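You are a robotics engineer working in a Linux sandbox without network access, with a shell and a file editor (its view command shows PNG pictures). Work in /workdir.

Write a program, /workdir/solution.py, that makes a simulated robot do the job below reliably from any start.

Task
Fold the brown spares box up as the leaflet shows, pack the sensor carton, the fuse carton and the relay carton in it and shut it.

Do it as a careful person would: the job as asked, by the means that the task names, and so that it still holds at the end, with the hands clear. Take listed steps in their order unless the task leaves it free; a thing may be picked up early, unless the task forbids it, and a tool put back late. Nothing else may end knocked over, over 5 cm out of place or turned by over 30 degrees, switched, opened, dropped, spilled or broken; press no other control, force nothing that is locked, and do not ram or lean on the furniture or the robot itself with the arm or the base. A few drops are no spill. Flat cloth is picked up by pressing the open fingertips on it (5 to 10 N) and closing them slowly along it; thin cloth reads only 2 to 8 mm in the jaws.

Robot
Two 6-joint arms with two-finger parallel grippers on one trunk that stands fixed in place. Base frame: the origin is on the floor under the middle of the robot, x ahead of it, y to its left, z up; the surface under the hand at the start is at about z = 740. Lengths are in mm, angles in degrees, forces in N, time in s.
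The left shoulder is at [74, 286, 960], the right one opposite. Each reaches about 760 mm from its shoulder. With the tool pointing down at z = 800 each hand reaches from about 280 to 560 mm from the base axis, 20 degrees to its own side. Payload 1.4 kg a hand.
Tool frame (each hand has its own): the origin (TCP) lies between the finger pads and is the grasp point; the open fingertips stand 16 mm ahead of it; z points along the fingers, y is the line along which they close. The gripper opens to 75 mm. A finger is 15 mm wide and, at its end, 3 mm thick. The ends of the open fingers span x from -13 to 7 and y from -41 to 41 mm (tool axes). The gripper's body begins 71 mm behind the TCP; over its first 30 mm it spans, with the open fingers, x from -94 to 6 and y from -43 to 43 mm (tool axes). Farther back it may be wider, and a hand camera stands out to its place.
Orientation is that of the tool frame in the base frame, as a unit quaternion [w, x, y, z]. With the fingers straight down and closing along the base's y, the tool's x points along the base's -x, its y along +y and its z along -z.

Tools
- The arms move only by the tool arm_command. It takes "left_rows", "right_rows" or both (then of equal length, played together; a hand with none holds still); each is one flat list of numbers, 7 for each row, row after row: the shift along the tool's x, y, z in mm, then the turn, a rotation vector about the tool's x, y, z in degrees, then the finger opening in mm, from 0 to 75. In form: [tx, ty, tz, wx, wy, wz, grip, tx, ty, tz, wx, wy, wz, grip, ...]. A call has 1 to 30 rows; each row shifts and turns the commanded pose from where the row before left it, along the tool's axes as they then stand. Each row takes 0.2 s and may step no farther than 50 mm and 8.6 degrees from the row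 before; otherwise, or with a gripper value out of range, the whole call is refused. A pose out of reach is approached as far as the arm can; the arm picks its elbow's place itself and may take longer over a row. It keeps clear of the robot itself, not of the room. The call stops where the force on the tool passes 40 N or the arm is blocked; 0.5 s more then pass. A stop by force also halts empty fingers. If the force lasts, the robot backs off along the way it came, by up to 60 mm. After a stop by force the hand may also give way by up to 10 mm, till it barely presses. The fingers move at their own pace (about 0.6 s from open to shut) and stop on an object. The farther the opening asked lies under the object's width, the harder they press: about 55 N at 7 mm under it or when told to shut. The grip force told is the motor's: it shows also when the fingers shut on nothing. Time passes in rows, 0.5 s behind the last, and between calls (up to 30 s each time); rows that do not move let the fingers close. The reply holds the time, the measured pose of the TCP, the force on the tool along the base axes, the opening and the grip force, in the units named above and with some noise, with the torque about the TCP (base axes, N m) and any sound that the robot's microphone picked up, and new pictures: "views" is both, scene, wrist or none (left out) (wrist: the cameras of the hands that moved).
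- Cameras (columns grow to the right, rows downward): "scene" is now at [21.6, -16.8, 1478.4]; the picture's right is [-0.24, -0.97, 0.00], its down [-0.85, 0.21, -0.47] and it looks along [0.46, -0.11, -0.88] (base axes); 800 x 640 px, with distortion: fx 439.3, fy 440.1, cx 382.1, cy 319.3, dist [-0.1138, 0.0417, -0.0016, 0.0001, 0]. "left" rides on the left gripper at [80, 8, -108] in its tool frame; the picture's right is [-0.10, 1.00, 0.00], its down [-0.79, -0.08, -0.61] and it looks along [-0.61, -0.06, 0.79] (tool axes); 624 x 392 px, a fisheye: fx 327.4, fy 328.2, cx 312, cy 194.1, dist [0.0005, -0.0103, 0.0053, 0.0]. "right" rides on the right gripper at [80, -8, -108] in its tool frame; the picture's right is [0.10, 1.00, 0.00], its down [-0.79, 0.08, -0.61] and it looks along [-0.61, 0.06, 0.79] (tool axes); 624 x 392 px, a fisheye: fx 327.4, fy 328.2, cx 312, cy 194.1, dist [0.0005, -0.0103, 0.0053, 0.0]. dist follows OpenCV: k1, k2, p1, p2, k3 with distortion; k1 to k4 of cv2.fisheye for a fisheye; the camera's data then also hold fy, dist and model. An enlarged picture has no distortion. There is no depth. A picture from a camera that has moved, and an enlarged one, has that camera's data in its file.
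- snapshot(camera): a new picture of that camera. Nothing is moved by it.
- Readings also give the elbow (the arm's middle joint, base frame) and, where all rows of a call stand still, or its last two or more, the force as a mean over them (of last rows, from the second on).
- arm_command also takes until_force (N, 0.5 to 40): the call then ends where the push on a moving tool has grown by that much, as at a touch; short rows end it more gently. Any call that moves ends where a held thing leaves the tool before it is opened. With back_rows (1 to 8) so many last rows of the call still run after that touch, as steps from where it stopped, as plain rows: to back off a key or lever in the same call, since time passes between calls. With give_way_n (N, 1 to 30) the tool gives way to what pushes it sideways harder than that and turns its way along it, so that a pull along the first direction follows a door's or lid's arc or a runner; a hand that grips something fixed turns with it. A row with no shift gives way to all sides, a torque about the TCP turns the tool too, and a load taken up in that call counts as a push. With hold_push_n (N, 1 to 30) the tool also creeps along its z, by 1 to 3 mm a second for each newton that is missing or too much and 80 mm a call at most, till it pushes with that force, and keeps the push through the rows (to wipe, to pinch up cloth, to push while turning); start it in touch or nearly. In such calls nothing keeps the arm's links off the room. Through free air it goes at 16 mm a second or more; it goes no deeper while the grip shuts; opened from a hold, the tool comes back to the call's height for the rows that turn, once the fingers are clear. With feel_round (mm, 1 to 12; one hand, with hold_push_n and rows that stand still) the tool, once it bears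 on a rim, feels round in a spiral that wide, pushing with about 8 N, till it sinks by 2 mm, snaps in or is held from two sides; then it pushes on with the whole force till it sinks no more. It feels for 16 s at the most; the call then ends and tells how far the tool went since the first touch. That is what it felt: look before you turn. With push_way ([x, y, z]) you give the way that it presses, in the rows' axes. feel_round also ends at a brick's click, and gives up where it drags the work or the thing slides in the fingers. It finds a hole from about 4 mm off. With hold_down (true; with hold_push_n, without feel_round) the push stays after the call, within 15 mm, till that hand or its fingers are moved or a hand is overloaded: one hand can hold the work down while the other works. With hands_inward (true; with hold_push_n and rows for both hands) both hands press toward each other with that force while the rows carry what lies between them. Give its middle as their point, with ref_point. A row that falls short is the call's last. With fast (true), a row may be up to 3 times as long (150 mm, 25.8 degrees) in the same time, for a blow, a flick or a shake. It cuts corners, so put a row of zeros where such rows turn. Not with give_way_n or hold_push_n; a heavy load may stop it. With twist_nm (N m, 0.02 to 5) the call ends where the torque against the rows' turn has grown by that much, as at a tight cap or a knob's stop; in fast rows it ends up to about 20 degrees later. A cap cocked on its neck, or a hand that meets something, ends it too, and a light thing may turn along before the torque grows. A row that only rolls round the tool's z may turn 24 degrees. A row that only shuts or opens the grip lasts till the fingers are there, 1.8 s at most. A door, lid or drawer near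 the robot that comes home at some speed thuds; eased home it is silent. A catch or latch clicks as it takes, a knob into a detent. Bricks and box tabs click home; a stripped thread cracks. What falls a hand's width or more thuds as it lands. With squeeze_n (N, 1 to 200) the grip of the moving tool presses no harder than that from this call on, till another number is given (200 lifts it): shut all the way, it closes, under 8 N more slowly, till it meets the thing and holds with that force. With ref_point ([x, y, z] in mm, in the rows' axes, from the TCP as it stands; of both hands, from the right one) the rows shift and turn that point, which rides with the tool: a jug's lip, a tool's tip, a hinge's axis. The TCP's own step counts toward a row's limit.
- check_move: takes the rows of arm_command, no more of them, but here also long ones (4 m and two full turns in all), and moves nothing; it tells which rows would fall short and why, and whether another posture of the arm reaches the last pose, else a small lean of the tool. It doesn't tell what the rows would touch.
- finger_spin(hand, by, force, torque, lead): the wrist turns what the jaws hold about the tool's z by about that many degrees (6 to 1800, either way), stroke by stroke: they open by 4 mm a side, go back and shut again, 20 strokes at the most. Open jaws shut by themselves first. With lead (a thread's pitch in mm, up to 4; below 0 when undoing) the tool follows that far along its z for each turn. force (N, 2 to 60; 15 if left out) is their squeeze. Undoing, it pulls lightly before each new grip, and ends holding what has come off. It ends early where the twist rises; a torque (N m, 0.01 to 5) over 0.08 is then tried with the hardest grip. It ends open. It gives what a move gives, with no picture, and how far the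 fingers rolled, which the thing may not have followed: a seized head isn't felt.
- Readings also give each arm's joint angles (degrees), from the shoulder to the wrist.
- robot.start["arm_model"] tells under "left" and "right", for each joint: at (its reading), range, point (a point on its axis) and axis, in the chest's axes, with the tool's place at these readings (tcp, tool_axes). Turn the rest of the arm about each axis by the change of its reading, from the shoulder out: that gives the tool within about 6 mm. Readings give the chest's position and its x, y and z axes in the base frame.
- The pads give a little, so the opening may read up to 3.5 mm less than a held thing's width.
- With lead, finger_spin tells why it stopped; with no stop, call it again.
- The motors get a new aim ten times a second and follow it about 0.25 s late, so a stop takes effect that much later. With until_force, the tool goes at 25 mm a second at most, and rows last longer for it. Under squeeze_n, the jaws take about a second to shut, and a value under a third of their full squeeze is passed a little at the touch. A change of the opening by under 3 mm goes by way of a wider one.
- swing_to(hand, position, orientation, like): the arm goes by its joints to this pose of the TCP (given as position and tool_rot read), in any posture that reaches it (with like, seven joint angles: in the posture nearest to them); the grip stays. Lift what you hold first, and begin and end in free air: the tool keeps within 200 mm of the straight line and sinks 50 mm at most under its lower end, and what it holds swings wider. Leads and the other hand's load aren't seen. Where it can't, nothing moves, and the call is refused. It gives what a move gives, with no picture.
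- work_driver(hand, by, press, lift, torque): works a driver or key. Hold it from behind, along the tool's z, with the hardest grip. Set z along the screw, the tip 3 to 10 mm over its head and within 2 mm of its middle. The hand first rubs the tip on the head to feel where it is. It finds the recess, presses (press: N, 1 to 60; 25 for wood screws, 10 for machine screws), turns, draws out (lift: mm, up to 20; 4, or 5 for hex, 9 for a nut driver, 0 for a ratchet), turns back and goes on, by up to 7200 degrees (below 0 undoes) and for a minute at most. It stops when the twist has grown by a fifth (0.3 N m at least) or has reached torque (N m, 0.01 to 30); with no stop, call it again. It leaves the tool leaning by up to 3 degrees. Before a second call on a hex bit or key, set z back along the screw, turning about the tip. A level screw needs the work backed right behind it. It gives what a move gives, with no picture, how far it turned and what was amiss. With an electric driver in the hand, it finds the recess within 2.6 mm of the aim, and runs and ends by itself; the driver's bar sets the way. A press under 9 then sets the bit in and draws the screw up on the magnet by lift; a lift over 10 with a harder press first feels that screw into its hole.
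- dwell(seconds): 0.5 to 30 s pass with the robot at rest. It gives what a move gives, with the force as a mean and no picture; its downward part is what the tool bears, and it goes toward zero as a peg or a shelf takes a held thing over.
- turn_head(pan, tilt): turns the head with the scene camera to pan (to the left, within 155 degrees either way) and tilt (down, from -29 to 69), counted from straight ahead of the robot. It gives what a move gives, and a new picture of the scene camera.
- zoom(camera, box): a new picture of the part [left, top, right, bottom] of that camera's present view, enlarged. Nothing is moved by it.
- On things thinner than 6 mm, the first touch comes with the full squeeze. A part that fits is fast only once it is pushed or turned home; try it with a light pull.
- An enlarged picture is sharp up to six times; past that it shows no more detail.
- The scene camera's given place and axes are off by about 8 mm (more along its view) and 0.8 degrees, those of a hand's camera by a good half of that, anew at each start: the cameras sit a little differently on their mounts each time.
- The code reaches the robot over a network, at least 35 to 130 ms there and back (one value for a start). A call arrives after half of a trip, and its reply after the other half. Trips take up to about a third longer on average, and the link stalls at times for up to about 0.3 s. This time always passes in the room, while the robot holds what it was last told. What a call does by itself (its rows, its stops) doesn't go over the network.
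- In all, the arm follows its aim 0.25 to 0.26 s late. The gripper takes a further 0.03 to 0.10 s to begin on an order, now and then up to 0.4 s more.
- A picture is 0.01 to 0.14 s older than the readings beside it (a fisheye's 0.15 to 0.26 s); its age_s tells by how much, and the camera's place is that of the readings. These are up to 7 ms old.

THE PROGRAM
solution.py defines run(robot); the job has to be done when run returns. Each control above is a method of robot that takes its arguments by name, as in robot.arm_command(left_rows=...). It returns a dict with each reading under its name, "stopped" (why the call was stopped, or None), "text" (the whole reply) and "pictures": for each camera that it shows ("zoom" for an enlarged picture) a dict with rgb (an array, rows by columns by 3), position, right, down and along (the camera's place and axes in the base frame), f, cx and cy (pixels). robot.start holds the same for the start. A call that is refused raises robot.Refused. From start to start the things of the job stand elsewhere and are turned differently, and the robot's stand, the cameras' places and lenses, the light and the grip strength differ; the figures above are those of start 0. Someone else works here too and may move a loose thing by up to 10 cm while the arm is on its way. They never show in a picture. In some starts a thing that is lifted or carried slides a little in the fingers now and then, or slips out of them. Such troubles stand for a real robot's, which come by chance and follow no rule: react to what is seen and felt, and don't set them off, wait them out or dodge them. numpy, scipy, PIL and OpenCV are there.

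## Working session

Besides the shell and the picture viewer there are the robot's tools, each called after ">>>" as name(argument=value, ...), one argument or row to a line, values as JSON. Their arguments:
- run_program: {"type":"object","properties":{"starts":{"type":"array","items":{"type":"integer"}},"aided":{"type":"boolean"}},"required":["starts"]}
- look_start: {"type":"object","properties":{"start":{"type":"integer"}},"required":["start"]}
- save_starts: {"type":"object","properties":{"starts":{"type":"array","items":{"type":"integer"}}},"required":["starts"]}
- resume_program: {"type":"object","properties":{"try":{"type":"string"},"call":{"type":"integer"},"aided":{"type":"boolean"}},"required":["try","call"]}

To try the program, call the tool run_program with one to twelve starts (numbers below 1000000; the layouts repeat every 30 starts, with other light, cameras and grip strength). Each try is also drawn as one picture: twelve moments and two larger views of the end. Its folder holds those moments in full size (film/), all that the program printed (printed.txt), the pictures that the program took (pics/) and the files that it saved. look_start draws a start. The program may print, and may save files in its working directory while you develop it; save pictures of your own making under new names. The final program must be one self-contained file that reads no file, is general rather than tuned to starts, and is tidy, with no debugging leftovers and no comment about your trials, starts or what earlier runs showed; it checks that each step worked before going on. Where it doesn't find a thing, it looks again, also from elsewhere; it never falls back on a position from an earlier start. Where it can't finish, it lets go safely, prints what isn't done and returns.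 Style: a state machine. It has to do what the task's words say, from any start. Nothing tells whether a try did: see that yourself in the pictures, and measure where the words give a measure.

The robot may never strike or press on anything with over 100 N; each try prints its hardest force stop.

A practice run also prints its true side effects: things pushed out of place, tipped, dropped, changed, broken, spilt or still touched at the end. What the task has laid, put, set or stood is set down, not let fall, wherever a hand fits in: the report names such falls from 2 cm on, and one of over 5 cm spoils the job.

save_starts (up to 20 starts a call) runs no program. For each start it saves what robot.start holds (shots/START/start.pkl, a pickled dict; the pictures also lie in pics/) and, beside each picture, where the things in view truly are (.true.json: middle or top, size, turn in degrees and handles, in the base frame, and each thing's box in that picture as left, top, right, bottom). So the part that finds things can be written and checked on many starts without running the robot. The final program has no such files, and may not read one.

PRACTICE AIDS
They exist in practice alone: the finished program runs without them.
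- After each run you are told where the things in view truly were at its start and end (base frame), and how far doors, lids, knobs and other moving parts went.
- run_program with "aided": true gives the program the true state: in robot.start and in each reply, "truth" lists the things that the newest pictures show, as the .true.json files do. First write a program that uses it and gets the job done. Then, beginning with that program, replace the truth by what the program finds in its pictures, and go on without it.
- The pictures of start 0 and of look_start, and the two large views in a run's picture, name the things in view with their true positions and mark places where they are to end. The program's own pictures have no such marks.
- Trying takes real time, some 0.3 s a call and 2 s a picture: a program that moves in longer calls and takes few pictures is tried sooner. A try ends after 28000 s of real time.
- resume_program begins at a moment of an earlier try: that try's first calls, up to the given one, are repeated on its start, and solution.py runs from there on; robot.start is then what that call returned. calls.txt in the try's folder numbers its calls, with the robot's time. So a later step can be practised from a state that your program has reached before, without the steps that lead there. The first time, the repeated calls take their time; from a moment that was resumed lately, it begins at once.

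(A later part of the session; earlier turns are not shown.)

>>> run_program(
  starts=[92,93,95,96,99,100,101,103,104,107,108,114],
  aided=true,
)

```text
start 92: the program ran to its end; ended at 753 s after 235 calls; force stops 1, the hardest at 40 N; side effects: none; picture: runs/101_start92/film.png
truly, at the start (base frame, mm): brown spares box middle [403.0, -2.0, 741.0], turned 2.0 degrees; sensor carton middle [341.0, 378.0, 752.0], turned -14.0 degrees; brown spares box inside top [403.0, 0.0, 743.0], turned 2.0 degrees; fuse carton middle [317.0, -222.0, 750.0], turned 34.0 degrees; relay carton middle [570.0, -187.0, 753.0], turned -65.0 degrees; brown spares box left back ear middle [280.0, 84.0, 741.0], turned to 0.0 degrees (shut 90.0, open 0.0); brown spares box left lid wing middle [287.0, 173.0, 741.0], turned to 0.0 degrees (shut 90.0, open 0.0); brown spares box back wall middle [400.0, 89.0, 741.0], turned to -0.0 degrees (shut 90.0, open 0.0); brown spares box lid middle [398.0, 174.0, 741.0], turned to 0.0 degrees (shut 90.0, open 0.0); brown spares box left side middle [283.0, -6.0, 741.0], turned to 0.0 degrees (shut 90.0, open 0.0); brown spares box lid flap middle [395.0, 255.0, 741.0], turned to 0.0 degrees (shut 90.0, open 0.0); brown spares box right lid wing middle [509.0, 180.0, 741.0], turned to 0.0 degrees (shut 90.0, open 0.0); brown spares box right back ear middle [521.0, 92.0, 741.0], turned to 0.0 degrees (shut 90.0, open 0.0); brown spares box left front ear middle [286.0, -97.0, 741.0], turned to 0.0 degrees (shut 90.0, open 0.0); brown spares box front wall middle [406.0, -93.0, 741.0], turned to -0.0 degrees (shut 90.0, open 0.0); brown spares box right side middle [524.0, 2.0, 741.0], turned to 0.0 degrees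 (shut 90.0, open 0.0)
truly, at the end (base frame, mm): brown spares box middle [369.0, -3.0, 741.0], turned -179.0 degrees; sensor carton middle [430.0, 0.0, 755.0], turned 180.0 degrees; brown spares box inside top [369.0, -5.0, 743.0], turned -179.0 degrees; brown spares box wall top middle [368.0, 65.0, 780.0], turned to 89.7 degrees (shut 90.0, open 0.0); brown spares box front wall middle [368.0, 69.0, 761.0], turned to 89.2 degrees (shut 90.0, open 0.0); brown spares box back wall middle [371.0, -76.0, 761.0], turned to 87.0 degrees (shut 90.0, open 0.0); brown spares box inner wall middle [368.0, 62.0, 761.0], turned to 89.2 degrees (shut 90.0, open 0.0); brown spares box lid flap middle [368.0, 57.0, 758.0], turned to 83.5 degrees (shut 90.0, open 0.0); brown spares box lid middle [369.0, -10.0, 776.0], turned to 95.9 degrees (shut 90.0, open 0.0); brown spares box right lid wing middle [275.0, -10.0, 762.0], turned to 99.6 degrees (shut 90.0, open 0.0); brown spares box right side middle [268.0, -5.0, 761.0], turned to 91.6 degrees (shut 90.0, open 0.0); brown spares box left lid wing middle [464.0, -7.0, 762.0], turned to 98.7 degrees (shut 90.0, open 0.0); brown spares box left side middle [471.0, -1.0, 761.0], turned to 90.0 degrees (shut 90.0, open 0.0); leaflet middle [680.0, 397.0, 873.0], turned -96.0 degrees
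truly, parts that move: brown spares box left back ear turns from 90 (shut) to 0 (open) degrees: 0 at the start, -75.2 to 158.5 on the way, 89.3 at the end; brown spares box left lid wing turns from 90 (shut) to 0 (open) degrees: 0 at the start, 0 to 171.3 on the way, 98.7 at the end; brown spares box back wall turns from 90 (shut) to 0 (open) degrees: -0 at the start, -0.5 to 90.7 on the way, 87 at the end; brown spares box lid turns from 90 (shut) to 0 (open) degrees: 0 at the start, -0.4 to 95.9 on the way, 95.9 at the end; brown spares box left side turns from 90 (shut) to 0 (open) degrees: 0 at the start, -0.1 to 159.5 on the way, 90 at the end; brown spares box lid flap turns from 90 (shut) to 0 (open) degrees: 0 at the start, 0 to 119 on the way, 83.5 at the end; brown spares box right lid wing turns from 90 (shut) to 0 (open) degrees: 0 at the start, 0 to 172 on the way, 99.6 at the end; brown spares box right back ear turns from 90 (shut) to 0 (open) degrees: 0 at the start, -74.8 to 154.6 on the way, 89.3 at the end
The box is folded, packed and shut.
creep BW 87.0>87.0 L 95.9>95.9 LF 83.5>83.5
DONE t753 {'clear': 2, 'slide': 2}

start 93: the program ran to its end; ended at 758 s after 245 calls; force stops 0; side effects: none; picture: runs/101_start93/film.png
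truly, at the start (base frame, mm): brown spares box middle [367.0, 5.0, 741.0], turned -126.0 degrees; sensor carton middle [398.0, 265.0, 752.0], turned -33.0 degrees; brown spares box inside top [368.0, 4.0, 743.0], turned -126.0 degrees; fuse carton middle [215.0, -248.0, 750.0], turned 79.0 degrees; relay carton middle [275.0, -179.0, 753.0], turned 83.0 degrees; brown spares box inner wall middle [257.0, 84.0, 741.0], turned to 0.0 degrees (shut 90.0, open 0.0); brown spares box wall top middle [275.0, 71.0, 741.0], turned to -0.0 degrees (shut 90.0, open 0.0); brown spares box right side middle [296.0, -93.0, 741.0], turned to 0.0 degrees (shut 90.0, open 0.0); brown spares box right back ear middle [370.0, -145.0, 741.0], turned to 0.0 degrees (shut 90.0, open 0.0); brown spares box front wall middle [293.0, 58.0, 741.0], turned to -0.0 degrees (shut 90.0, open 0.0); brown spares box left front ear middle [362.0, 156.0, 741.0], turned to 0.0 degrees (shut 90.0, open 0.0); brown spares box right front ear middle [222.0, -39.0, 741.0], turned to 0.0 degrees (shut 90.0, open 0.0); brown spares box right lid wing middle [447.0, -189.0, 741.0], turned to 0.0 degrees (shut 90.0, open 0.0); brown spares box back wall middle [441.0, -48.0, 741.0], turned to -0.0 degrees (shut 90.0, open 0.0); brown spares box left side middle [437.0, 103.0, 741.0], turned to 0.0 degrees (shut 90.0, open 0.0); brown spares box lid middle [510.0, -98.0, 741.0], turned to 0.0 degrees (shut 90.0, open 0.0)
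truly, at the end (base frame, mm): brown spares box middle [376.0, -20.0, 741.0], turned -177.0 degrees; sensor carton middle [434.0, -20.0, 755.0], turned -177.0 degrees; brown spares box inside top [376.0, -21.0, 743.0], turned -177.0 degrees; brown spares box wall top middle [372.0, 49.0, 780.0], turned to 86.3 degrees (shut 90.0, open 0.0); brown spares box back wall middle [379.0, -92.0, 761.0], turned to 87.0 degrees (shut 90.0, open 0.0); brown spares box front wall middle [372.0, 52.0, 761.0], turned to 89.2 degrees (shut 90.0, open 0.0); brown spares box inner wall middle [373.0, 45.0, 761.0], turned to 92.6 degrees (shut 90.0, open 0.0); brown spares box right back ear middle [300.0, -92.0, 760.0], turned to 89.4 degrees (shut 90.0, open 0.0); brown spares box lid flap middle [373.0, 41.0, 758.0], turned to 83.6 degrees (shut 90.0, open 0.0); brown spares box left front ear middle [451.0, 52.0, 761.0], turned to 89.5 degrees (shut 90.0, open 0.0); brown spares box left back ear middle [459.0, -84.0, 760.0], turned to 89.4 degrees (shut 90.0, open 0.0); brown spares box lid middle [376.0, -27.0, 776.0], turned to 95.7 degrees (shut 90.0, open 0.0); brown spares box right lid wing middle [281.0, -29.0, 762.0], turned to 99.4 degrees (shut 90.0, open 0.0); brown spares box right side middle [275.0, -24.0, 761.0], turned to 91.9 degrees (shut 90.0, open 0.0); brown spares box left lid wing middle [471.0, -20.0, 762.0], turned to 98.0 degrees (shut 90.0, open 0.0); brown spares box left side middle [477.0, -15.0, 761.0], turned to 89.6 degrees (shut 90.0, open 0.0)
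truly, parts that move: brown spares box inner wall turns from 90 (shut) to 0 (open) degrees: 0 at the start, 0 to 108.6 on the way, 92.6 at the end; brown spares box wall top turns from 90 (shut) to 0 (open) degrees: -0 at the start, -0 to 97.5 on the way, 86.3 at the end; brown spares box right side turns from 90 (shut) to 0 (open) degrees: 0 at the start, -0.1 to 159.2 on the way, 91.9 at the end; brown spares box right back ear turns from 90 (shut) to 0 (open) degrees: 0 at the start, -74.3 to 159.1 on the way, 89.4 at the end; brown spares box front wall turns from 90 (shut) to 0 (open) degrees: -0 at the start, -0.1 to 90.7 on the way, 89.2 at the end; brown spares box left front ear turns from 90 (shut) to 0 (open) degrees: 0 at the start, -75.5 to 155.6 on the way, 89.5 at the end; brown spares box right front ear turns from 90 (shut) to 0 (open) degrees: 0 at the start, -74.4 to 154.4 on the way, 89.5 at the end; brown spares box right lid wing turns from 90 (shut) to 0 (open) degrees: 0 at the start, 0 to 172 on the way, 99.4 at the end
The box is folded, packed and shut.
creep BW 87.0>87.0 L 95.7>95.7 LF 83.6>83.6
DONE t758 {'clear': 3, 'slide': 2}

start 95: the program ran to its end; ended at 250 s after 86 calls; force stops 2, the hardest at 40 N; side effects: none; picture: runs/101_start95/film.png
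truly, at the start (base frame, mm): brown spares box middle [416.0, -90.0, 741.0], turned -98.0 degrees; sensor carton middle [332.0, 180.0, 752.0], turned -178.0 degrees; brown spares box inside top [417.0, -90.0, 743.0], turned -98.0 degrees; fuse carton middle [456.0, -465.0, 750.0], turned -34.0 degrees; relay carton middle [484.0, -305.0, 753.0], turned 138.0 degrees; brown spares box left front ear middle [341.0, 42.0, 741.0], turned to 0.0 degrees (shut 90.0, open 0.0); brown spares box inner wall middle [282.0, -72.0, 741.0], turned to 0.0 degrees (shut 90.0, open 0.0); brown spares box wall top middle [304.0, -75.0, 741.0], turned to -0.0 degrees (shut 90.0, open 0.0); brown spares box front wall middle [326.0, -78.0, 741.0], turned to -0.0 degrees (shut 90.0, open 0.0); brown spares box left side middle [432.0, 30.0, 741.0], turned to 0.0 degrees (shut 90.0, open 0.0); brown spares box right front ear middle [309.0, -197.0, 741.0], turned to 0.0 degrees (shut 90.0, open 0.0); brown spares box right side middle [399.0, -209.0, 741.0], turned to 0.0 degrees (shut 90.0, open 0.0); brown spares box left back ear middle [521.0, 17.0, 741.0], turned to 0.0 degrees (shut 90.0, open 0.0); brown spares box right back ear middle [489.0, -221.0, 741.0], turned to 0.0 degrees (shut 90.0, open 0.0); brown spares box back wall middle [506.0, -102.0, 741.0], turned to -0.0 degrees (shut 90.0, open 0.0); brown spares box right lid wing middle [578.0, -224.0, 741.0], turned to 0.0 degrees (shut 90.0, open 0.0)
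truly, at the end (base frame, mm): brown spares box middle [395.0, -2.0, 741.0], turned -91.0 degrees; sensor carton middle [350.0, 331.0, 752.0], turned -91.0 degrees; brown spares box inside top [397.0, -2.0, 743.0], turned -91.0 degrees; fuse carton middle [456.0, -465.0, 750.0], turned -34.0 degrees; relay carton middle [343.0, -347.0, 753.0], turned 90.0 degrees; brown spares box right side middle [394.0, -117.0, 755.0], turned to 44.2 degrees (shut 90.0, open 0.0); brown spares box right front ear middle [302.0, -116.0, 755.0], turned to 0.3 degrees (shut 90.0, open 0.0); brown spares box left side middle [396.0, 119.0, 744.0], turned to 6.2 degrees (shut 90.0, open 0.0); brown spares box right back ear middle [484.0, -118.0, 755.0], turned to 0.3 degrees (shut 90.0, open 0.0); brown spares box left front ear middle [305.0, 120.0, 744.0], turned to 0.6 degrees (shut 90.0, open 0.0); brown spares box left back ear middle [486.0, 118.0, 744.0], turned to 0.9 degrees (shut 90.0, open 0.0); brown spares box right lid wing middle [572.0, -115.0, 742.0], turned to 1.3 degrees (shut 90.0, open 0.0); brown spares box front wall middle [304.0, -1.0, 742.0], turned to 0.5 degrees (shut 90.0, open 0.0); brown spares box back wall middle [486.0, -3.0, 742.0], turned to 0.1 degrees (shut 90.0, open 0.0); brown spares box wall top middle [282.0, 0.0, 742.0], turned to -0.0 degrees (shut 90.0, open 0.0); brown spares box left lid wing middle [575.0, 107.0, 742.0], turned to 1.3 degrees (shut 90.0, open 0.0)
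truly, parts that move: brown spares box left front ear turns from 90 (shut) to 0 (open) degrees: 0 at the start, 0 to 0.7 on the way, 0.6 at the end; brown spares box inner wall turns from 90 (shut) to 0 (open) degrees: 0 at the start, 0 to 0 on the way, -0 at the end; brown spares box wall top turns from 90 (shut) to 0 (open) degrees: -0 at the start, -0 to -0 on the way, -0 at the end; brown spares box front wall turns from 90 (shut) to 0 (open) degrees: -0 at the start, -0 to 0.7 on the way, 0.5 at the end; brown spares box left side turns from 90 (shut) to 0 (open) degrees: 0 at the start, -0.1 to 26.4 on the way, 6.2 at the end; brown spares box right front ear turns from 90 (shut) to 0 (open) degrees: 0 at the start, 0 to 0.4 on the way, 0.3 at the end; brown spares box right side turns from 90 (shut) to 0 (open) degrees: 0 at the start, 0 to 77.3 on the way, 44.2 at the end; brown spares box left back ear turns from 90 (shut) to 0 (open) degrees: 0 at the start, 0 to 0.9 on the way, 0.9 at the end
Not done: raising the sides; folding the ears in; creasing the front wall; raising the front wall and rolling it over the ears; locking the tabs; creasing the back wall; folding the lid's wings; folding the lid's flap; raising the back wall and the lid; packing the cartons; shutting the lid
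RAISE_SIDES t250 {'clear': 2, '(side, 1)': 5}

start 96: the program ran to its end; ended at 779 s after 254 calls; force stops 0; side effects: none; picture: runs/101_start96/film.png
truly, at the start (base frame, mm): brown spares box middle [388.0, 169.0, 741.0], turned -123.0 degrees; sensor carton middle [499.0, 467.0, 752.0], turned -175.0 degrees; brown spares box inside top [389.0, 168.0, 743.0], turned -123.0 degrees; fuse carton middle [275.0, -61.0, 750.0], turned 16.0 degrees; relay carton middle [418.0, -193.0, 753.0], turned 19.0 degrees; brown spares box front wall middle [312.0, 219.0, 741.0], turned to -0.0 degrees (shut 90.0, open 0.0); brown spares box wall top middle [293.0, 231.0, 741.0], turned to -0.0 degrees (shut 90.0, open 0.0); brown spares box inner wall middle [275.0, 243.0, 741.0], turned to 0.0 degrees (shut 90.0, open 0.0); brown spares box left front ear middle [378.0, 320.0, 741.0], turned to 0.0 degrees (shut 90.0, open 0.0); brown spares box left side middle [454.0, 270.0, 741.0], turned to 0.0 degrees (shut 90.0, open 0.0); brown spares box right side middle [322.0, 68.0, 741.0], turned to 0.0 degrees (shut 90.0, open 0.0); brown spares box right back ear middle [397.0, 19.0, 741.0], turned to 0.0 degrees (shut 90.0, open 0.0); brown spares box right front ear middle [245.0, 119.0, 741.0], turned to 0.0 degrees (shut 90.0, open 0.0); brown spares box back wall middle [464.0, 119.0, 741.0], turned to -0.0 degrees (shut 90.0, open 0.0); brown spares box left back ear middle [529.0, 220.0, 741.0], turned to 0.0 degrees (shut 90.0, open 0.0); brown spares box right lid wing middle [476.0, -22.0, 741.0], turned to 0.0 degrees (shut 90.0, open 0.0)
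truly, at the end (base frame, mm): brown spares box middle [387.0, -12.0, 741.0], turned -178.0 degrees; sensor carton middle [446.0, -10.0, 755.0], turned -178.0 degrees; brown spares box inside top [387.0, -14.0, 743.0], turned -178.0 degrees; fuse carton middle [387.0, -13.0, 753.0], turned -178.0 degrees; relay carton middle [325.0, -13.0, 756.0], turned 180.0 degrees; brown spares box wall top middle [384.0, 57.0, 780.0], turned to 87.1 degrees (shut 90.0, open 0.0); brown spares box front wall middle [384.0, 60.0, 761.0], turned to 89.2 degrees (shut 90.0, open 0.0); brown spares box back wall middle [389.0, -85.0, 761.0], turned to 86.7 degrees (shut 90.0, open 0.0); brown spares box inner wall middle [384.0, 53.0, 761.0], turned to 91.8 degrees (shut 90.0, open 0.0); brown spares box lid flap middle [385.0, 48.0, 764.0], turned to 85.6 degrees (shut 90.0, open 0.0); brown spares box right back ear middle [309.0, -83.0, 761.0], turned to 89.2 degrees (shut 90.0, open 0.0); brown spares box right front ear middle [306.0, 54.0, 761.0], turned to 89.5 degrees (shut 90.0, open 0.0); brown spares box left back ear middle [468.0, -78.0, 760.0], turned to 89.3 degrees (shut 90.0, open 0.0); brown spares box lid middle [387.0, -19.0, 779.0], turned to 93.6 degrees (shut 90.0, open 0.0); brown spares box right lid wing middle [292.0, -20.0, 765.0], turned to 98.5 degrees (shut 90.0, open 0.0); brown spares box right side middle [285.0, -16.0, 761.0], turned to 89.0 degrees (shut 90.0, open 0.0)
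truly, parts that move: brown spares box front wall turns from 90 (shut) to 0 (open) degrees: -0 at the start, -0.1 to 91.1 on the way, 89.2 at the end; brown spares box wall top turns from 90 (shut) to 0 (open) degrees: -0 at the start, -0 to 98.1 on the way, 87.1 at the end; brown spares box inner wall turns from 90 (shut) to 0 (open) degrees: 0 at the start, 0 to 108.6 on the way, 91.8 at the end; brown spares box left front ear turns from 90 (shut) to 0 (open) degrees: 0 at the start, -75.7 to 161.9 on the way, 89.5 at the end; brown spares box left side turns from 90 (shut) to 0 (open) degrees: 0 at the start, -0.1 to 159.6 on the way, 91.3 at the end; brown spares box right side turns from 90 (shut) to 0 (open) degrees: 0 at the start, -0.1 to 158.9 on the way, 89 at the end; brown spares box right back ear turns from 90 (shut) to 0 (open) degrees: 0 at the start, -73.4 to 162.9 on the way, 89.2 at the end; brown spares box right front ear turns from 90 (shut) to 0 (open) degrees: 0 at the start, -73.4 to 156.4 on the way, 89.5 at the end
The box is folded, packed and shut.
creep BW 86.7>86.7 L 93.6>93.6 LF 85.6>85.6
DONE t779 {'clear': 2, 'slide': 2}

start 99: the program ran to its end; ended at 750 s after 233 calls; force stops 0; side effects: none; picture: runs/101_start99/film.png
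truly, at the start (base frame, mm): brown spares box middle [382.0, -9.0, 741.0], turned -100.0 degrees; sensor carton middle [440.0, 360.0, 752.0], turned -113.0 degrees; brown spares box inside top [383.0, -9.0, 743.0], turned -100.0 degrees; fuse carton middle [457.0, -315.0, 750.0], turned -175.0 degrees; relay carton middle [311.0, -227.0, 753.0], turned 16.0 degrees; brown spares box left front ear middle [312.0, 126.0, 741.0], turned to 0.0 degrees (shut 90.0, open 0.0); brown spares box left side middle [403.0, 110.0, 741.0], turned to 0.0 degrees (shut 90.0, open 0.0); brown spares box right front ear middle [271.0, -111.0, 741.0], turned to 0.0 degrees (shut 90.0, open 0.0); brown spares box right side middle [361.0, -127.0, 741.0], turned to 0.0 degrees (shut 90.0, open 0.0); brown spares box front wall middle [292.0, 7.0, 741.0], turned to -0.0 degrees (shut 90.0, open 0.0); brown spares box wall top middle [270.0, 11.0, 741.0], turned to -0.0 degrees (shut 90.0, open 0.0); brown spares box inner wall middle [249.0, 15.0, 741.0], turned to -0.0 degrees (shut 90.0, open 0.0); brown spares box right back ear middle [449.0, -143.0, 741.0], turned to 0.0 degrees (shut 90.0, open 0.0); brown spares box left back ear middle [491.0, 94.0, 741.0], turned to 0.0 degrees (shut 90.0, open 0.0); brown spares box back wall middle [471.0, -24.0, 741.0], turned to -0.0 degrees (shut 90.0, open 0.0); brown spares box right lid wing middle [538.0, -149.0, 741.0], turned to 0.0 degrees (shut 90.0, open 0.0)
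truly, at the end (base frame, mm): brown spares box middle [380.0, -9.0, 741.0], turned -178.0 degrees; sensor carton middle [438.0, -7.0, 755.0], turned -178.0 degrees; brown spares box inside top [380.0, -11.0, 743.0], turned -178.0 degrees; fuse carton middle [380.0, -6.0, 753.0], turned 2.0 degrees; relay carton middle [323.0, -11.0, 756.0], turned -177.0 degrees; brown spares box wall top middle [377.0, 60.0, 780.0], turned to 85.4 degrees (shut 90.0, open 0.0); brown spares box back wall middle [383.0, -81.0, 761.0], turned to 86.8 degrees (shut 90.0, open 0.0); brown spares box front wall middle [377.0, 63.0, 761.0], turned to 89.2 degrees (shut 90.0, open 0.0); brown spares box inner wall middle [377.0, 56.0, 761.0], turned to 93.5 degrees (shut 90.0, open 0.0); brown spares box lid flap middle [377.0, 51.0, 762.0], turned to 84.8 degrees (shut 90.0, open 0.0); brown spares box right back ear middle [303.0, -81.0, 760.0], turned to 89.3 degrees (shut 90.0, open 0.0); brown spares box right front ear middle [299.0, 56.0, 760.0], turned to 89.5 degrees (shut 90.0, open 0.0); brown spares box left front ear middle [455.0, 63.0, 760.0], turned to 89.5 degrees (shut 90.0, open 0.0); brown spares box left back ear middle [462.0, -74.0, 760.0], turned to 89.3 degrees (shut 90.0, open 0.0); brown spares box lid middle [380.0, -16.0, 778.0], turned to 94.5 degrees (shut 90.0, open 0.0); brown spares box right lid wing middle [285.0, -18.0, 764.0], turned to 100.1 degrees (shut 90.0, open 0.0)
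truly, parts that move: brown spares box left front ear turns from 90 (shut) to 0 (open) degrees: 0 at the start, -72.8 to 156.8 on the way, 89.5 at the end; brown spares box left side turns from 90 (shut) to 0 (open) degrees: 0 at the start, -0.1 to 158.8 on the way, 90.6 at the end; brown spares box right front ear turns from 90 (shut) to 0 (open) degrees: 0 at the start, -74.5 to 152.9 on the way, 89.5 at the end; brown spares box right side turns from 90 (shut) to 0 (open) degrees: 0 at the start, -0.1 to 159.2 on the way, 90.9 at the end; brown spares box front wall turns from 90 (shut) to 0 (open) degrees: -0 at the start, -0 to 90.9 on the way, 89.2 at the end; brown spares box wall top turns from 90 (shut) to 0 (open) degrees: -0 at the start, -0 to 97.8 on the way, 85.4 at the end; brown spares box inner wall turns from 90 (shut) to 0 (open) degrees: -0 at the start, -0 to 109.2 on the way, 93.5 at the end; brown spares box right back ear turns from 90 (shut) to 0 (open) degrees: 0 at the start, -74.4 to 153.6 on the way, 89.3 at the end
The box is folded, packed and shut.
creep BW 86.8>86.8 L 94.5>94.5 LF 84.8>84.8
DONE t750 {'clear': 2, 'crease by edge': 2}

start 100: the program ran to its end; ended at 849 s after 269 calls; force stops 0; side effects: none; picture: runs/101_start100/film.png
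truly, at the start (base frame, mm): brown spares box middle [468.0, -1.0, 741.0], turned 99.0 degrees; sensor carton middle [363.0, 292.0, 752.0], turned -50.0 degrees; brown spares box inside top [467.0, -1.0, 743.0], turned 99.0 degrees; fuse carton middle [691.0, -123.0, 750.0], turned 164.0 degrees; relay carton middle [591.0, -241.0, 753.0], turned 159.0 degrees; brown spares box right back ear middle [360.0, 103.0, 741.0], turned to 0.0 degrees (shut 90.0, open 0.0); brown spares box right lid wing middle [274.0, 79.0, 741.0], turned to 0.0 degrees (shut 90.0, open 0.0); brown spares box right side middle [449.0, 118.0, 741.0], turned to 0.0 degrees (shut 90.0, open 0.0); brown spares box lid middle [294.0, -30.0, 741.0], turned to -0.0 degrees (shut 90.0, open 0.0); brown spares box back wall middle [379.0, -16.0, 741.0], turned to -0.0 degrees (shut 90.0, open 0.0); brown spares box lid flap middle [214.0, -43.0, 741.0], turned to -0.0 degrees (shut 90.0, open 0.0); brown spares box right front ear middle [539.0, 132.0, 741.0], turned to 0.0 degrees (shut 90.0, open 0.0); brown spares box left lid wing middle [310.0, -140.0, 741.0], turned to 0.0 degrees (shut 90.0, open 0.0); brown spares box front wall middle [558.0, 13.0, 741.0], turned to -0.0 degrees (shut 90.0, open 0.0); brown spares box left back ear middle [399.0, -135.0, 741.0], turned to 0.0 degrees (shut 90.0, open 0.0); brown spares box wall top middle [580.0, 17.0, 741.0], turned to 0.0 degrees (shut 90.0, open 0.0)
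truly, at the end (base frame, mm): brown spares box middle [397.0, -19.0, 741.0], turned -177.0 degrees; sensor carton middle [459.0, -20.0, 755.0], turned -177.0 degrees; brown spares box inside top [397.0, -21.0, 743.0], turned -177.0 degrees; fuse carton middle [395.0, -18.0, 753.0], turned 3.0 degrees; brown spares box wall top middle [393.0, 49.0, 780.0], turned to 84.7 degrees (shut 90.0, open 0.0); brown spares box front wall middle [393.0, 52.0, 761.0], turned to 89.2 degrees (shut 90.0, open 0.0); brown spares box back wall middle [402.0, -92.0, 761.0], turned to 86.8 degrees (shut 90.0, open 0.0); brown spares box inner wall middle [393.0, 45.0, 762.0], turned to 94.1 degrees (shut 90.0, open 0.0); brown spares box lid flap middle [394.0, 41.0, 762.0], turned to 84.8 degrees (shut 90.0, open 0.0); brown spares box right back ear middle [322.0, -93.0, 760.0], turned to 89.2 degrees (shut 90.0, open 0.0); brown spares box right front ear middle [315.0, 44.0, 760.0], turned to 89.5 degrees (shut 90.0, open 0.0); brown spares box left front ear middle [471.0, 54.0, 761.0], turned to 89.5 degrees (shut 90.0, open 0.0); brown spares box left back ear middle [481.0, -83.0, 761.0], turned to 89.2 degrees (shut 90.0, open 0.0); brown spares box lid middle [398.0, -26.0, 778.0], turned to 94.5 degrees (shut 90.0, open 0.0); brown spares box right lid wing middle [303.0, -30.0, 764.0], turned to 99.1 degrees (shut 90.0, open 0.0); brown spares box right side middle [296.0, -26.0, 761.0], turned to 89.9 degrees (shut 90.0, open 0.0)
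truly, parts that move: brown spares box right back ear turns from 90 (shut) to 0 (open) degrees: 0 at the start, -74 to 159.6 on the way, 89.2 at the end; brown spares box right lid wing turns from 90 (shut) to 0 (open) degrees: 0 at the start, 0 to 171.3 on the way, 99.1 at the end; brown spares box right side turns from 90 (shut) to 0 (open) degrees: 0 at the start, -0.1 to 159.1 on the way, 89.9 at the end; brown spares box lid turns from 90 (shut) to 0 (open) degrees: -0 at the start, -0.4 to 94.5 on the way, 94.5 at the end; brown spares box back wall turns from 90 (shut) to 0 (open) degrees: -0 at the start, -0.6 to 90.7 on the way, 86.8 at the end; brown spares box lid flap turns from 90 (shut) to 0 (open) degrees: -0 at the start, -0 to 115.7 on the way, 84.8 at the end; brown spares box right front ear turns from 90 (shut) to 0 (open) degrees: 0 at the start, -74.1 to 158.4 on the way, 89.5 at the end; brown spares box left lid wing turns from 90 (shut) to 0 (open) degrees: 0 at the start, 0 to 168.3 on the way, 96.7 at the end
The box is folded, packed and shut.
creep BW 86.8>86.8 L 94.5>94.5 LF 84.8>84.8
DONE t848 {'clear': 4, 'slide': 4}

start 101: the program ran to its end; ended at 743 s after 236 calls; force stops 0; side effects: none; picture: runs/101_start101/film.png
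truly, at the start (base frame, mm): brown spares box middle [390.0, 86.0, 741.0], turned -112.0 degrees; sensor carton middle [274.0, 386.0, 752.0], turned 165.0 degrees; brown spares box inside top [392.0, 86.0, 743.0], turned -112.0 degrees; fuse carton middle [317.0, -132.0, 750.0], turned -161.0 degrees; relay carton middle [444.0, -100.0, 753.0], turned -93.0 degrees; brown spares box right side middle [345.0, -25.0, 741.0], turned to 0.0 degrees (shut 90.0, open 0.0); brown spares box right back ear middle [428.0, -59.0, 741.0], turned to 0.0 degrees (shut 90.0, open 0.0); brown spares box right front ear middle [260.0, 10.0, 741.0], turned to 0.0 degrees (shut 90.0, open 0.0); brown spares box wall top middle [286.0, 129.0, 741.0], turned to -0.0 degrees (shut 90.0, open 0.0); brown spares box inner wall middle [265.0, 138.0, 741.0], turned to -0.0 degrees (shut 90.0, open 0.0); brown spares box front wall middle [306.0, 121.0, 741.0], turned to -0.0 degrees (shut 90.0, open 0.0); brown spares box right lid wing middle [514.0, -84.0, 741.0], turned to 0.0 degrees (shut 90.0, open 0.0); brown spares box left front ear middle [351.0, 233.0, 741.0], turned to -0.0 degrees (shut 90.0, open 0.0); brown spares box back wall middle [474.0, 52.0, 741.0], turned to -0.0 degrees (shut 90.0, open 0.0); brown spares box left side middle [436.0, 198.0, 741.0], turned to 0.0 degrees (shut 90.0, open 0.0); brown spares box lid middle [554.0, 20.0, 741.0], turned to 0.0 degrees (shut 90.0, open 0.0)
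truly, at the end (base frame, mm): brown spares box middle [393.0, -19.0, 741.0], turned -176.0 degrees; sensor carton middle [450.0, -19.0, 755.0], turned 3.0 degrees; brown spares box inside top [393.0, -21.0, 743.0], turned -176.0 degrees; brown spares box wall top middle [389.0, 49.0, 780.0], turned to 83.2 degrees (shut 90.0, open 0.0); brown spares box back wall middle [398.0, -92.0, 761.0], turned to 86.8 degrees (shut 90.0, open 0.0); brown spares box front wall middle [388.0, 52.0, 761.0], turned to 89.2 degrees (shut 90.0, open 0.0); brown spares box inner wall middle [389.0, 45.0, 762.0], turned to 95.6 degrees (shut 90.0, open 0.0); brown spares box right back ear middle [319.0, -93.0, 760.0], turned to 89.3 degrees (shut 90.0, open 0.0); brown spares box lid flap middle [389.0, 41.0, 762.0], turned to 85.0 degrees (shut 90.0, open 0.0); brown spares box left front ear middle [467.0, 54.0, 761.0], turned to 89.5 degrees (shut 90.0, open 0.0); brown spares box lid middle [394.0, -26.0, 778.0], turned to 94.4 degrees (shut 90.0, open 0.0); brown spares box left back ear middle [478.0, -82.0, 761.0], turned to 89.2 degrees (shut 90.0, open 0.0); brown spares box right lid wing middle [299.0, -31.0, 764.0], turned to 99.5 degrees (shut 90.0, open 0.0); brown spares box right side middle [292.0, -26.0, 761.0], turned to 91.2 degrees (shut 90.0, open 0.0); brown spares box left lid wing middle [489.0, -18.0, 764.0], turned to 97.0 degrees (shut 90.0, open 0.0); brown spares box left side middle [495.0, -13.0, 761.0], turned to 89.2 degrees (shut 90.0, open 0.0)
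truly, parts that move: brown spares box right side turns from 90 (shut) to 0 (open) degrees: 0 at the start, -0.1 to 159.3 on the way, 91.2 at the end; brown spares box right back ear turns from 90 (shut) to 0 (open) degrees: 0 at the start, -74.6 to 154.9 on the way, 89.3 at the end; brown spares box right front ear turns from 90 (shut) to 0 (open) degrees: 0 at the start, -74.6 to 160.4 on the way, 89.5 at the end; brown spares box wall top turns from 90 (shut) to 0 (open) degrees: -0 at the start, -0 to 98.5 on the way, 83.2 at the end; brown spares box inner wall turns from 90 (shut) to 0 (open) degrees: -0 at the start, -0 to 108.9 on the way, 95.6 at the end; brown spares box front wall turns from 90 (shut) to 0 (open) degrees: -0 at the start, -0.1 to 91 on the way, 89.2 at the end; brown spares box right lid wing turns from 90 (shut) to 0 (open) degrees: 0 at the start, 0 to 172 on the way, 99.5 at the end; brown spares box left front ear turns from 90 (shut) to 0 (open) degrees: -0 at the start, -72.5 to 159.1 on the way, 89.5 at the end
The box is folded, packed and shut.
creep BW 86.8>86.8 L 94.4>94.4 LF 85.0>85.0
DONE t743 {'clear': 3}

start 103: the program ran to its end; ended at 124 s after 53 calls; force stops 0; side effects: none; picture: runs/101_start103/film.png
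truly, at the start (base frame, mm): brown spares box middle [342.0, 37.0, 741.0], turned -112.0 degrees; sensor carton middle [415.0, 300.0, 752.0], turned -85.0 degrees; brown spares box inside top [343.0, 36.0, 743.0], turned -112.0 degrees; fuse carton middle [324.0, -243.0, 750.0], turned 96.0 degrees; relay carton middle [446.0, -262.0, 753.0], turned -41.0 degrees; brown spares box right back ear middle [381.0, -108.0, 741.0], turned to 0.0 degrees (shut 90.0, open 0.0); brown spares box right side middle [297.0, -75.0, 741.0], turned to 0.0 degrees (shut 90.0, open 0.0); brown spares box right lid wing middle [466.0, -133.0, 741.0], turned to 0.0 degrees (shut 90.0, open 0.0); brown spares box front wall middle [257.0, 70.0, 741.0], turned to -0.0 degrees (shut 90.0, open 0.0); brown spares box wall top middle [236.0, 79.0, 741.0], turned to -0.0 degrees (shut 90.0, open 0.0); brown spares box inner wall middle [216.0, 87.0, 741.0], turned to 0.0 degrees (shut 90.0, open 0.0); brown spares box right front ear middle [212.0, -41.0, 741.0], turned to 0.0 degrees (shut 90.0, open 0.0); brown spares box left front ear middle [301.0, 183.0, 741.0], turned to 0.0 degrees (shut 90.0, open 0.0); brown spares box back wall middle [426.0, 3.0, 741.0], turned to -0.0 degrees (shut 90.0, open 0.0); brown spares box lid middle [505.0, -28.0, 741.0], turned to 0.0 degrees (shut 90.0, open 0.0); brown spares box left side middle [386.0, 149.0, 741.0], turned to 0.0 degrees (shut 90.0, open 0.0)
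truly, at the end (base frame, mm): brown spares box middle [342.0, 37.0, 741.0], turned -112.0 degrees; sensor carton middle [415.0, 300.0, 752.0], turned -85.0 degrees; brown spares box inside top [343.0, 36.0, 743.0], turned -112.0 degrees; fuse carton middle [358.0, -349.0, 750.0], turned 89.0 degrees; relay carton middle [446.0, -262.0, 753.0], turned -41.0 degrees; brown spares box left front ear middle [301.0, 183.0, 741.0], turned to 0.0 degrees (shut 90.0, open 0.0); brown spares box left side middle [386.0, 149.0, 741.0], turned to 0.0 degrees (shut 90.0, open 0.0); brown spares box left back ear middle [470.0, 115.0, 741.0], turned to 0.0 degrees (shut 90.0, open 0.0); brown spares box front wall middle [257.0, 70.0, 741.0], turned to -0.0 degrees (shut 90.0, open 0.0); brown spares box wall top middle [236.0, 79.0, 741.0], turned to -0.0 degrees (shut 90.0, open 0.0); leaflet middle [682.0, 348.0, 873.0], turned -83.0 degrees; brown spares box inner wall middle [216.0, 87.0, 741.0], turned to 0.0 degrees (shut 90.0, open 0.0); brown spares box left lid wing middle [549.0, 74.0, 741.0], turned to 0.0 degrees (shut 90.0, open 0.0); brown spares box back wall middle [426.0, 3.0, 741.0], turned to -0.0 degrees (shut 90.0, open 0.0); brown spares box right side middle [297.0, -75.0, 741.0], turned to 0.0 degrees (shut 90.0, open 0.0); brown spares box right back ear middle [381.0, -108.0, 741.0], turned to 0.0 degrees (shut 90.0, open 0.0)
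truly, parts that move: brown spares box right back ear turns from 90 (shut) to 0 (open) degrees: 0 at the start, 0 to 0 on the way, 0 at the end; brown spares box right side turns from 90 (shut) to 0 (open) degrees: 0 at the start, 0 to 0 on the way, 0 at the end; brown spares box right lid wing turns from 90 (shut) to 0 (open) degrees: 0 at the start, 0 to 0 on the way, 0 at the end; brown spares box front wall turns from 90 (shut) to 0 (open) degrees: -0 at the start, -0 to -0 on the way, -0 at the end; brown spares box wall top turns from 90 (shut) to 0 (open) degrees: -0 at the start, -0 to -0 on the way, -0 at the end; brown spares box inner wall turns from 90 (shut) to 0 (open) degrees: 0 at the start, 0 to 0 on the way, 0 at the end; brown spares box right front ear turns from 90 (shut) to 0 (open) degrees: 0 at the start, 0 to 0 on the way, 0 at the end; brown spares box left front ear turns from 90 (shut) to 0 (open) degrees: 0 at the start, 0 to 0 on the way, 0 at the end
Trouble while making room for the work: the sensor carton is not under the hand
Trouble while making room for the work: the sensor carton is not under the hand
Trouble while making room for the work: the sensor carton is not under the hand
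Trouble while making room for the work: the sensor carton is not under the hand
Trouble while making room for the work: the sensor carton is not under the hand
Trouble while making room for the work: the sensor carton is not under the hand
Trouble while making room for the work: the sensor carton is not under the hand
Trouble while making room for the work: the sensor carton is not under the hand
Trouble while making room for the work: the sensor carton is not under the hand
Not done: making room for the work; laying the blank in front of the robot; measuring the hands against the blank; creasing the sides; raising the sides; folding the ears in; creasing the front wall; raising the front wall and rolling it over the ears; locking the tabs; creasing the back wall; folding the lid's wings; folding the lid's flap; raising the back wall and the lid; packing the cartons; shutting the lid
CLEAR t124 {'clear': 10, '(trouble, <State.CLEAR: making room for the work>)': 9}

start 104: the program ran to its end; ended at 829 s after 253 calls; force stops 0; side effects: none; picture: runs/101_start104/film.png
truly, at the start (base frame, mm): brown spares box middle [446.0, -124.0, 741.0], turned -121.0 degrees; sensor carton middle [210.0, 111.0, 752.0], turned 157.0 degrees; brown spares box inside top [447.0, -125.0, 743.0], turned -121.0 degrees; fuse carton middle [212.0, -181.0, 750.0], turned -153.0 degrees; relay carton middle [322.0, -339.0, 753.0], turned -50.0 degrees; brown spares box inner wall middle [330.0, -55.0, 741.0], turned to 0.0 degrees (shut 90.0, open 0.0); brown spares box wall top middle [349.0, -66.0, 741.0], turned to -0.0 degrees (shut 90.0, open 0.0); brown spares box front wall middle [368.0, -78.0, 741.0], turned to -0.0 degrees (shut 90.0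, open 0.0); brown spares box left front ear middle [429.0, 26.0, 741.0], turned to 0.0 degrees (shut 90.0, open 0.0); brown spares box right front ear middle [305.0, -180.0, 741.0], turned to 0.0 degrees (shut 90.0, open 0.0); brown spares box right side middle [384.0, -228.0, 741.0], turned to 0.0 degrees (shut 90.0, open 0.0); brown spares box left side middle [508.0, -21.0, 741.0], turned to 0.0 degrees (shut 90.0, open 0.0); brown spares box right back ear middle [461.0, -274.0, 741.0], turned to 0.0 degrees (shut 90.0, open 0.0); brown spares box right lid wing middle [542.0, -311.0, 741.0], turned to 0.0 degrees (shut 90.0, open 0.0); brown spares box back wall middle [524.0, -171.0, 741.0], turned to -0.0 degrees (shut 90.0, open 0.0); brown spares box left back ear middle [585.0, -67.0, 741.0], turned to 0.0 degrees (shut 90.0, open 0.0)
truly, at the end (base frame, mm): brown spares box middle [385.0, -15.0, 741.0], turned -177.0 degrees; sensor carton middle [445.0, -17.0, 755.0], turned 2.0 degrees; brown spares box inside top [385.0, -16.0, 743.0], turned -177.0 degrees; fuse carton middle [382.0, -16.0, 753.0], turned -177.0 degrees; relay carton middle [325.0, -17.0, 756.0], turned -178.0 degrees; brown spares box wall top middle [382.0, 54.0, 780.0], turned to 85.1 degrees (shut 90.0, open 0.0); brown spares box back wall middle [388.0, -87.0, 761.0], turned to 86.8 degrees (shut 90.0, open 0.0); brown spares box front wall middle [382.0, 57.0, 761.0], turned to 89.2 degrees (shut 90.0, open 0.0); brown spares box inner wall middle [382.0, 50.0, 762.0], turned to 93.8 degrees (shut 90.0, open 0.0); brown spares box lid flap middle [382.0, 46.0, 763.0], turned to 85.5 degrees (shut 90.0, open 0.0); brown spares box right back ear middle [308.0, -87.0, 761.0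], turned to 89.2 degrees (shut 90.0, open 0.0); brown spares box right front ear middle [304.0, 50.0, 761.0], turned to 89.5 degrees (shut 90.0, open 0.0); brown spares box lid middle [385.0, -22.0, 779.0], turned to 93.8 degrees (shut 90.0, open 0.0); brown spares box left back ear middle [468.0, -79.0, 761.0], turned to 89.2 degrees (shut 90.0, open 0.0); brown spares box right lid wing middle [291.0, -24.0, 765.0], turned to 99.1 degrees (shut 90.0, open 0.0); brown spares box right side middle [283.0, -19.0, 761.0], turned to 89.3 degrees (shut 90.0, open 0.0)
truly, parts that move: brown spares box inner wall turns from 90 (shut) to 0 (open) degrees: 0 at the start, 0 to 109.1 on the way, 93.8 at the end; brown spares box wall top turns from 90 (shut) to 0 (open) degrees: -0 at the start, -0 to 98.2 on the way, 85.1 at the end; brown spares box front wall turns from 90 (shut) to 0 (open) degrees: -0 at the start, -0.1 to 90.9 on the way, 89.2 at the end; brown spares box left front ear turns from 90 (shut) to 0 (open) degrees: 0 at the start, -75.6 to 167.8 on the way, 89.5 at the end; brown spares box right front ear turns from 90 (shut) to 0 (open) degrees: 0 at the start, -76 to 157.1 on the way, 89.5 at the end; brown spares box right side turns from 90 (shut) to 0 (open) degrees: 0 at the start, -0.1 to 159.7 on the way, 89.3 at the end; brown spares box left side turns from 90 (shut) to 0 (open) degrees: 0 at the start, -0.1 to 159.6 on the way, 89 at the end; brown spares box right back ear turns from 90 (shut) to 0 (open) degrees: 0 at the start, -75.9 to 160.3 on the way, 89.2 at the end
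The box is folded, packed and shut.
creep BW 86.8>86.8 L 93.8>93.8 LF 85.5>85.5
DONE t828 {'clear': 5}

start 107: the program ran to its end; ended at 710 s after 221 calls; force stops 1, the hardest at 40 N; side effects: none; picture: runs/101_start107/film.png
truly, at the start (base frame, mm): brown spares box middle [494.0, 83.0, 741.0], turned -149.0 degrees; sensor carton middle [460.0, 322.0, 752.0], turned -95.0 degrees; brown spares box inside top [495.0, 81.0, 743.0], turned -149.0 degrees; fuse carton middle [363.0, -401.0, 750.0], turned 89.0 degrees; relay carton middle [370.0, -315.0, 753.0], turned -111.0 degrees; brown spares box right lid wing middle [492.0, -128.0, 741.0], turned to 0.0 degrees (shut 90.0, open 0.0); brown spares box right front ear middle [343.0, 98.0, 741.0], turned to 0.0 degrees (shut 90.0, open 0.0); brown spares box right back ear middle [438.0, -57.0, 741.0], turned to 0.0 degrees (shut 90.0, open 0.0); brown spares box inner wall middle [423.0, 198.0, 741.0], turned to 0.0 degrees (shut 90.0, open 0.0); brown spares box wall top middle [435.0, 179.0, 741.0], turned to -0.0 degrees (shut 90.0, open 0.0); brown spares box right side middle [391.0, 20.0, 741.0], turned to 0.0 degrees (shut 90.0, open 0.0); brown spares box front wall middle [446.0, 160.0, 741.0], turned to -0.0 degrees (shut 90.0, open 0.0); brown spares box lid middle [586.0, -68.0, 741.0], turned to 0.0 degrees (shut 90.0, open 0.0); brown spares box back wall middle [541.0, 5.0, 741.0], turned to -0.0 degrees (shut 90.0, open 0.0); brown spares box lid flap middle [628.0, -137.0, 741.0], turned to 0.0 degrees (shut 90.0, open 0.0); brown spares box left front ear middle [549.0, 224.0, 741.0], turned to 0.0 degrees (shut 90.0, open 0.0)
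truly, at the end (base frame, mm): brown spares box middle [392.0, -11.0, 741.0], turned -179.0 degrees; sensor carton middle [449.0, -9.0, 755.0], turned -179.0 degrees; brown spares box inside top [392.0, -13.0, 743.0], turned -179.0 degrees; brown spares box wall top middle [391.0, 58.0, 780.0], turned to 85.5 degrees (shut 90.0, open 0.0); brown spares box front wall middle [391.0, 61.0, 761.0], turned to 89.2 degrees (shut 90.0, open 0.0); brown spares box inner wall middle [391.0, 54.0, 761.0], turned to 93.4 degrees (shut 90.0, open 0.0); brown spares box back wall middle [393.0, -83.0, 761.0], turned to 86.9 degrees (shut 90.0, open 0.0); brown spares box lid flap middle [391.0, 49.0, 758.0], turned to 83.5 degrees (shut 90.0, open 0.0); brown spares box right front ear middle [313.0, 56.0, 761.0], turned to 89.5 degrees (shut 90.0, open 0.0); brown spares box right back ear middle [313.0, -81.0, 760.0], turned to 89.4 degrees (shut 90.0, open 0.0); brown spares box left back ear middle [473.0, -78.0, 760.0], turned to 89.2 degrees (shut 90.0, open 0.0); brown spares box lid middle [392.0, -18.0, 776.0], turned to 95.9 degrees (shut 90.0, open 0.0); brown spares box right lid wing middle [297.0, -18.0, 762.0], turned to 96.7 degrees (shut 90.0, open 0.0); brown spares box right side middle [290.0, -12.0, 761.0], turned to 89.7 degrees (shut 90.0, open 0.0); brown spares box left lid wing middle [487.0, -15.0, 762.0], turned to 98.5 degrees (shut 90.0, open 0.0); brown spares box left side middle [494.0, -9.0, 761.0], turned to 89.6 degrees (shut 90.0, open 0.0)
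truly, parts that move: brown spares box right lid wing turns from 90 (shut) to 0 (open) degrees: 0 at the start, 0 to 169.5 on the way, 96.7 at the end; brown spares box right front ear turns from 90 (shut) to 0 (open) degrees: 0 at the start, -75.4 to 159.5 on the way, 89.5 at the end; brown spares box right back ear turns from 90 (shut) to 0 (open) degrees: 0 at the start, -75.3 to 160.4 on the way, 89.4 at the end; brown spares box inner wall turns from 90 (shut) to 0 (open) degrees: 0 at the start, 0 to 108.7 on the way, 93.4 at the end; brown spares box wall top turns from 90 (shut) to 0 (open) degrees: -0 at the start, -0 to 98.3 on the way, 85.5 at the end; brown spares box right side turns from 90 (shut) to 0 (open) degrees: 0 at the start, -0.1 to 159.5 on the way, 89.7 at the end; brown spares box front wall turns from 90 (shut) to 0 (open) degrees: -0 at the start, -0.1 to 91.4 on the way, 89.2 at the end; brown spares box lid turns from 90 (shut) to 0 (open) degrees: 0 at the start, -0.6 to 95.9 on the way, 95.9 at the end
The box is folded, packed and shut.
creep BW 86.9>86.9 L 95.9>95.9 LF 83.5>83.5
DONE t710 {'slide': 2}

start 108: the program ran to its end; ended at 753 s after 233 calls; force stops 0; side effects: none; picture: runs/101_start108/film.png
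truly, at the start (base frame, mm): brown spares box middle [342.0, 58.0, 741.0], turned -103.0 degrees; sensor carton middle [393.0, 324.0, 752.0], turned -164.0 degrees; brown spares box inside top [344.0, 58.0, 743.0], turned -103.0 degrees; fuse carton middle [347.0, -202.0, 750.0], turned 0.0 degrees; relay carton middle [465.0, -166.0, 753.0], turned -155.0 degrees; brown spares box left side middle [368.0, 176.0, 741.0], turned to 0.0 degrees (shut 90.0, open 0.0); brown spares box left back ear middle [456.0, 156.0, 741.0], turned to 0.0 degrees (shut 90.0, open 0.0); brown spares box left front ear middle [279.0, 196.0, 741.0], turned to 0.0 degrees (shut 90.0, open 0.0); brown spares box right side middle [316.0, -60.0, 741.0], turned to 0.0 degrees (shut 90.0, open 0.0); brown spares box right back ear middle [403.0, -79.0, 741.0], turned to 0.0 degrees (shut 90.0, open 0.0); brown spares box back wall middle [431.0, 38.0, 741.0], turned to -0.0 degrees (shut 90.0, open 0.0); brown spares box front wall middle [253.0, 78.0, 741.0], turned to -0.0 degrees (shut 90.0, open 0.0); brown spares box right front ear middle [226.0, -39.0, 741.0], turned to 0.0 degrees (shut 90.0, open 0.0); brown spares box left lid wing middle [541.0, 127.0, 741.0], turned to 0.0 degrees (shut 90.0, open 0.0); brown spares box wall top middle [232.0, 83.0, 741.0], turned to -0.0 degrees (shut 90.0, open 0.0); brown spares box inner wall middle [210.0, 88.0, 741.0], turned to 0.0 degrees (shut 90.0, open 0.0)
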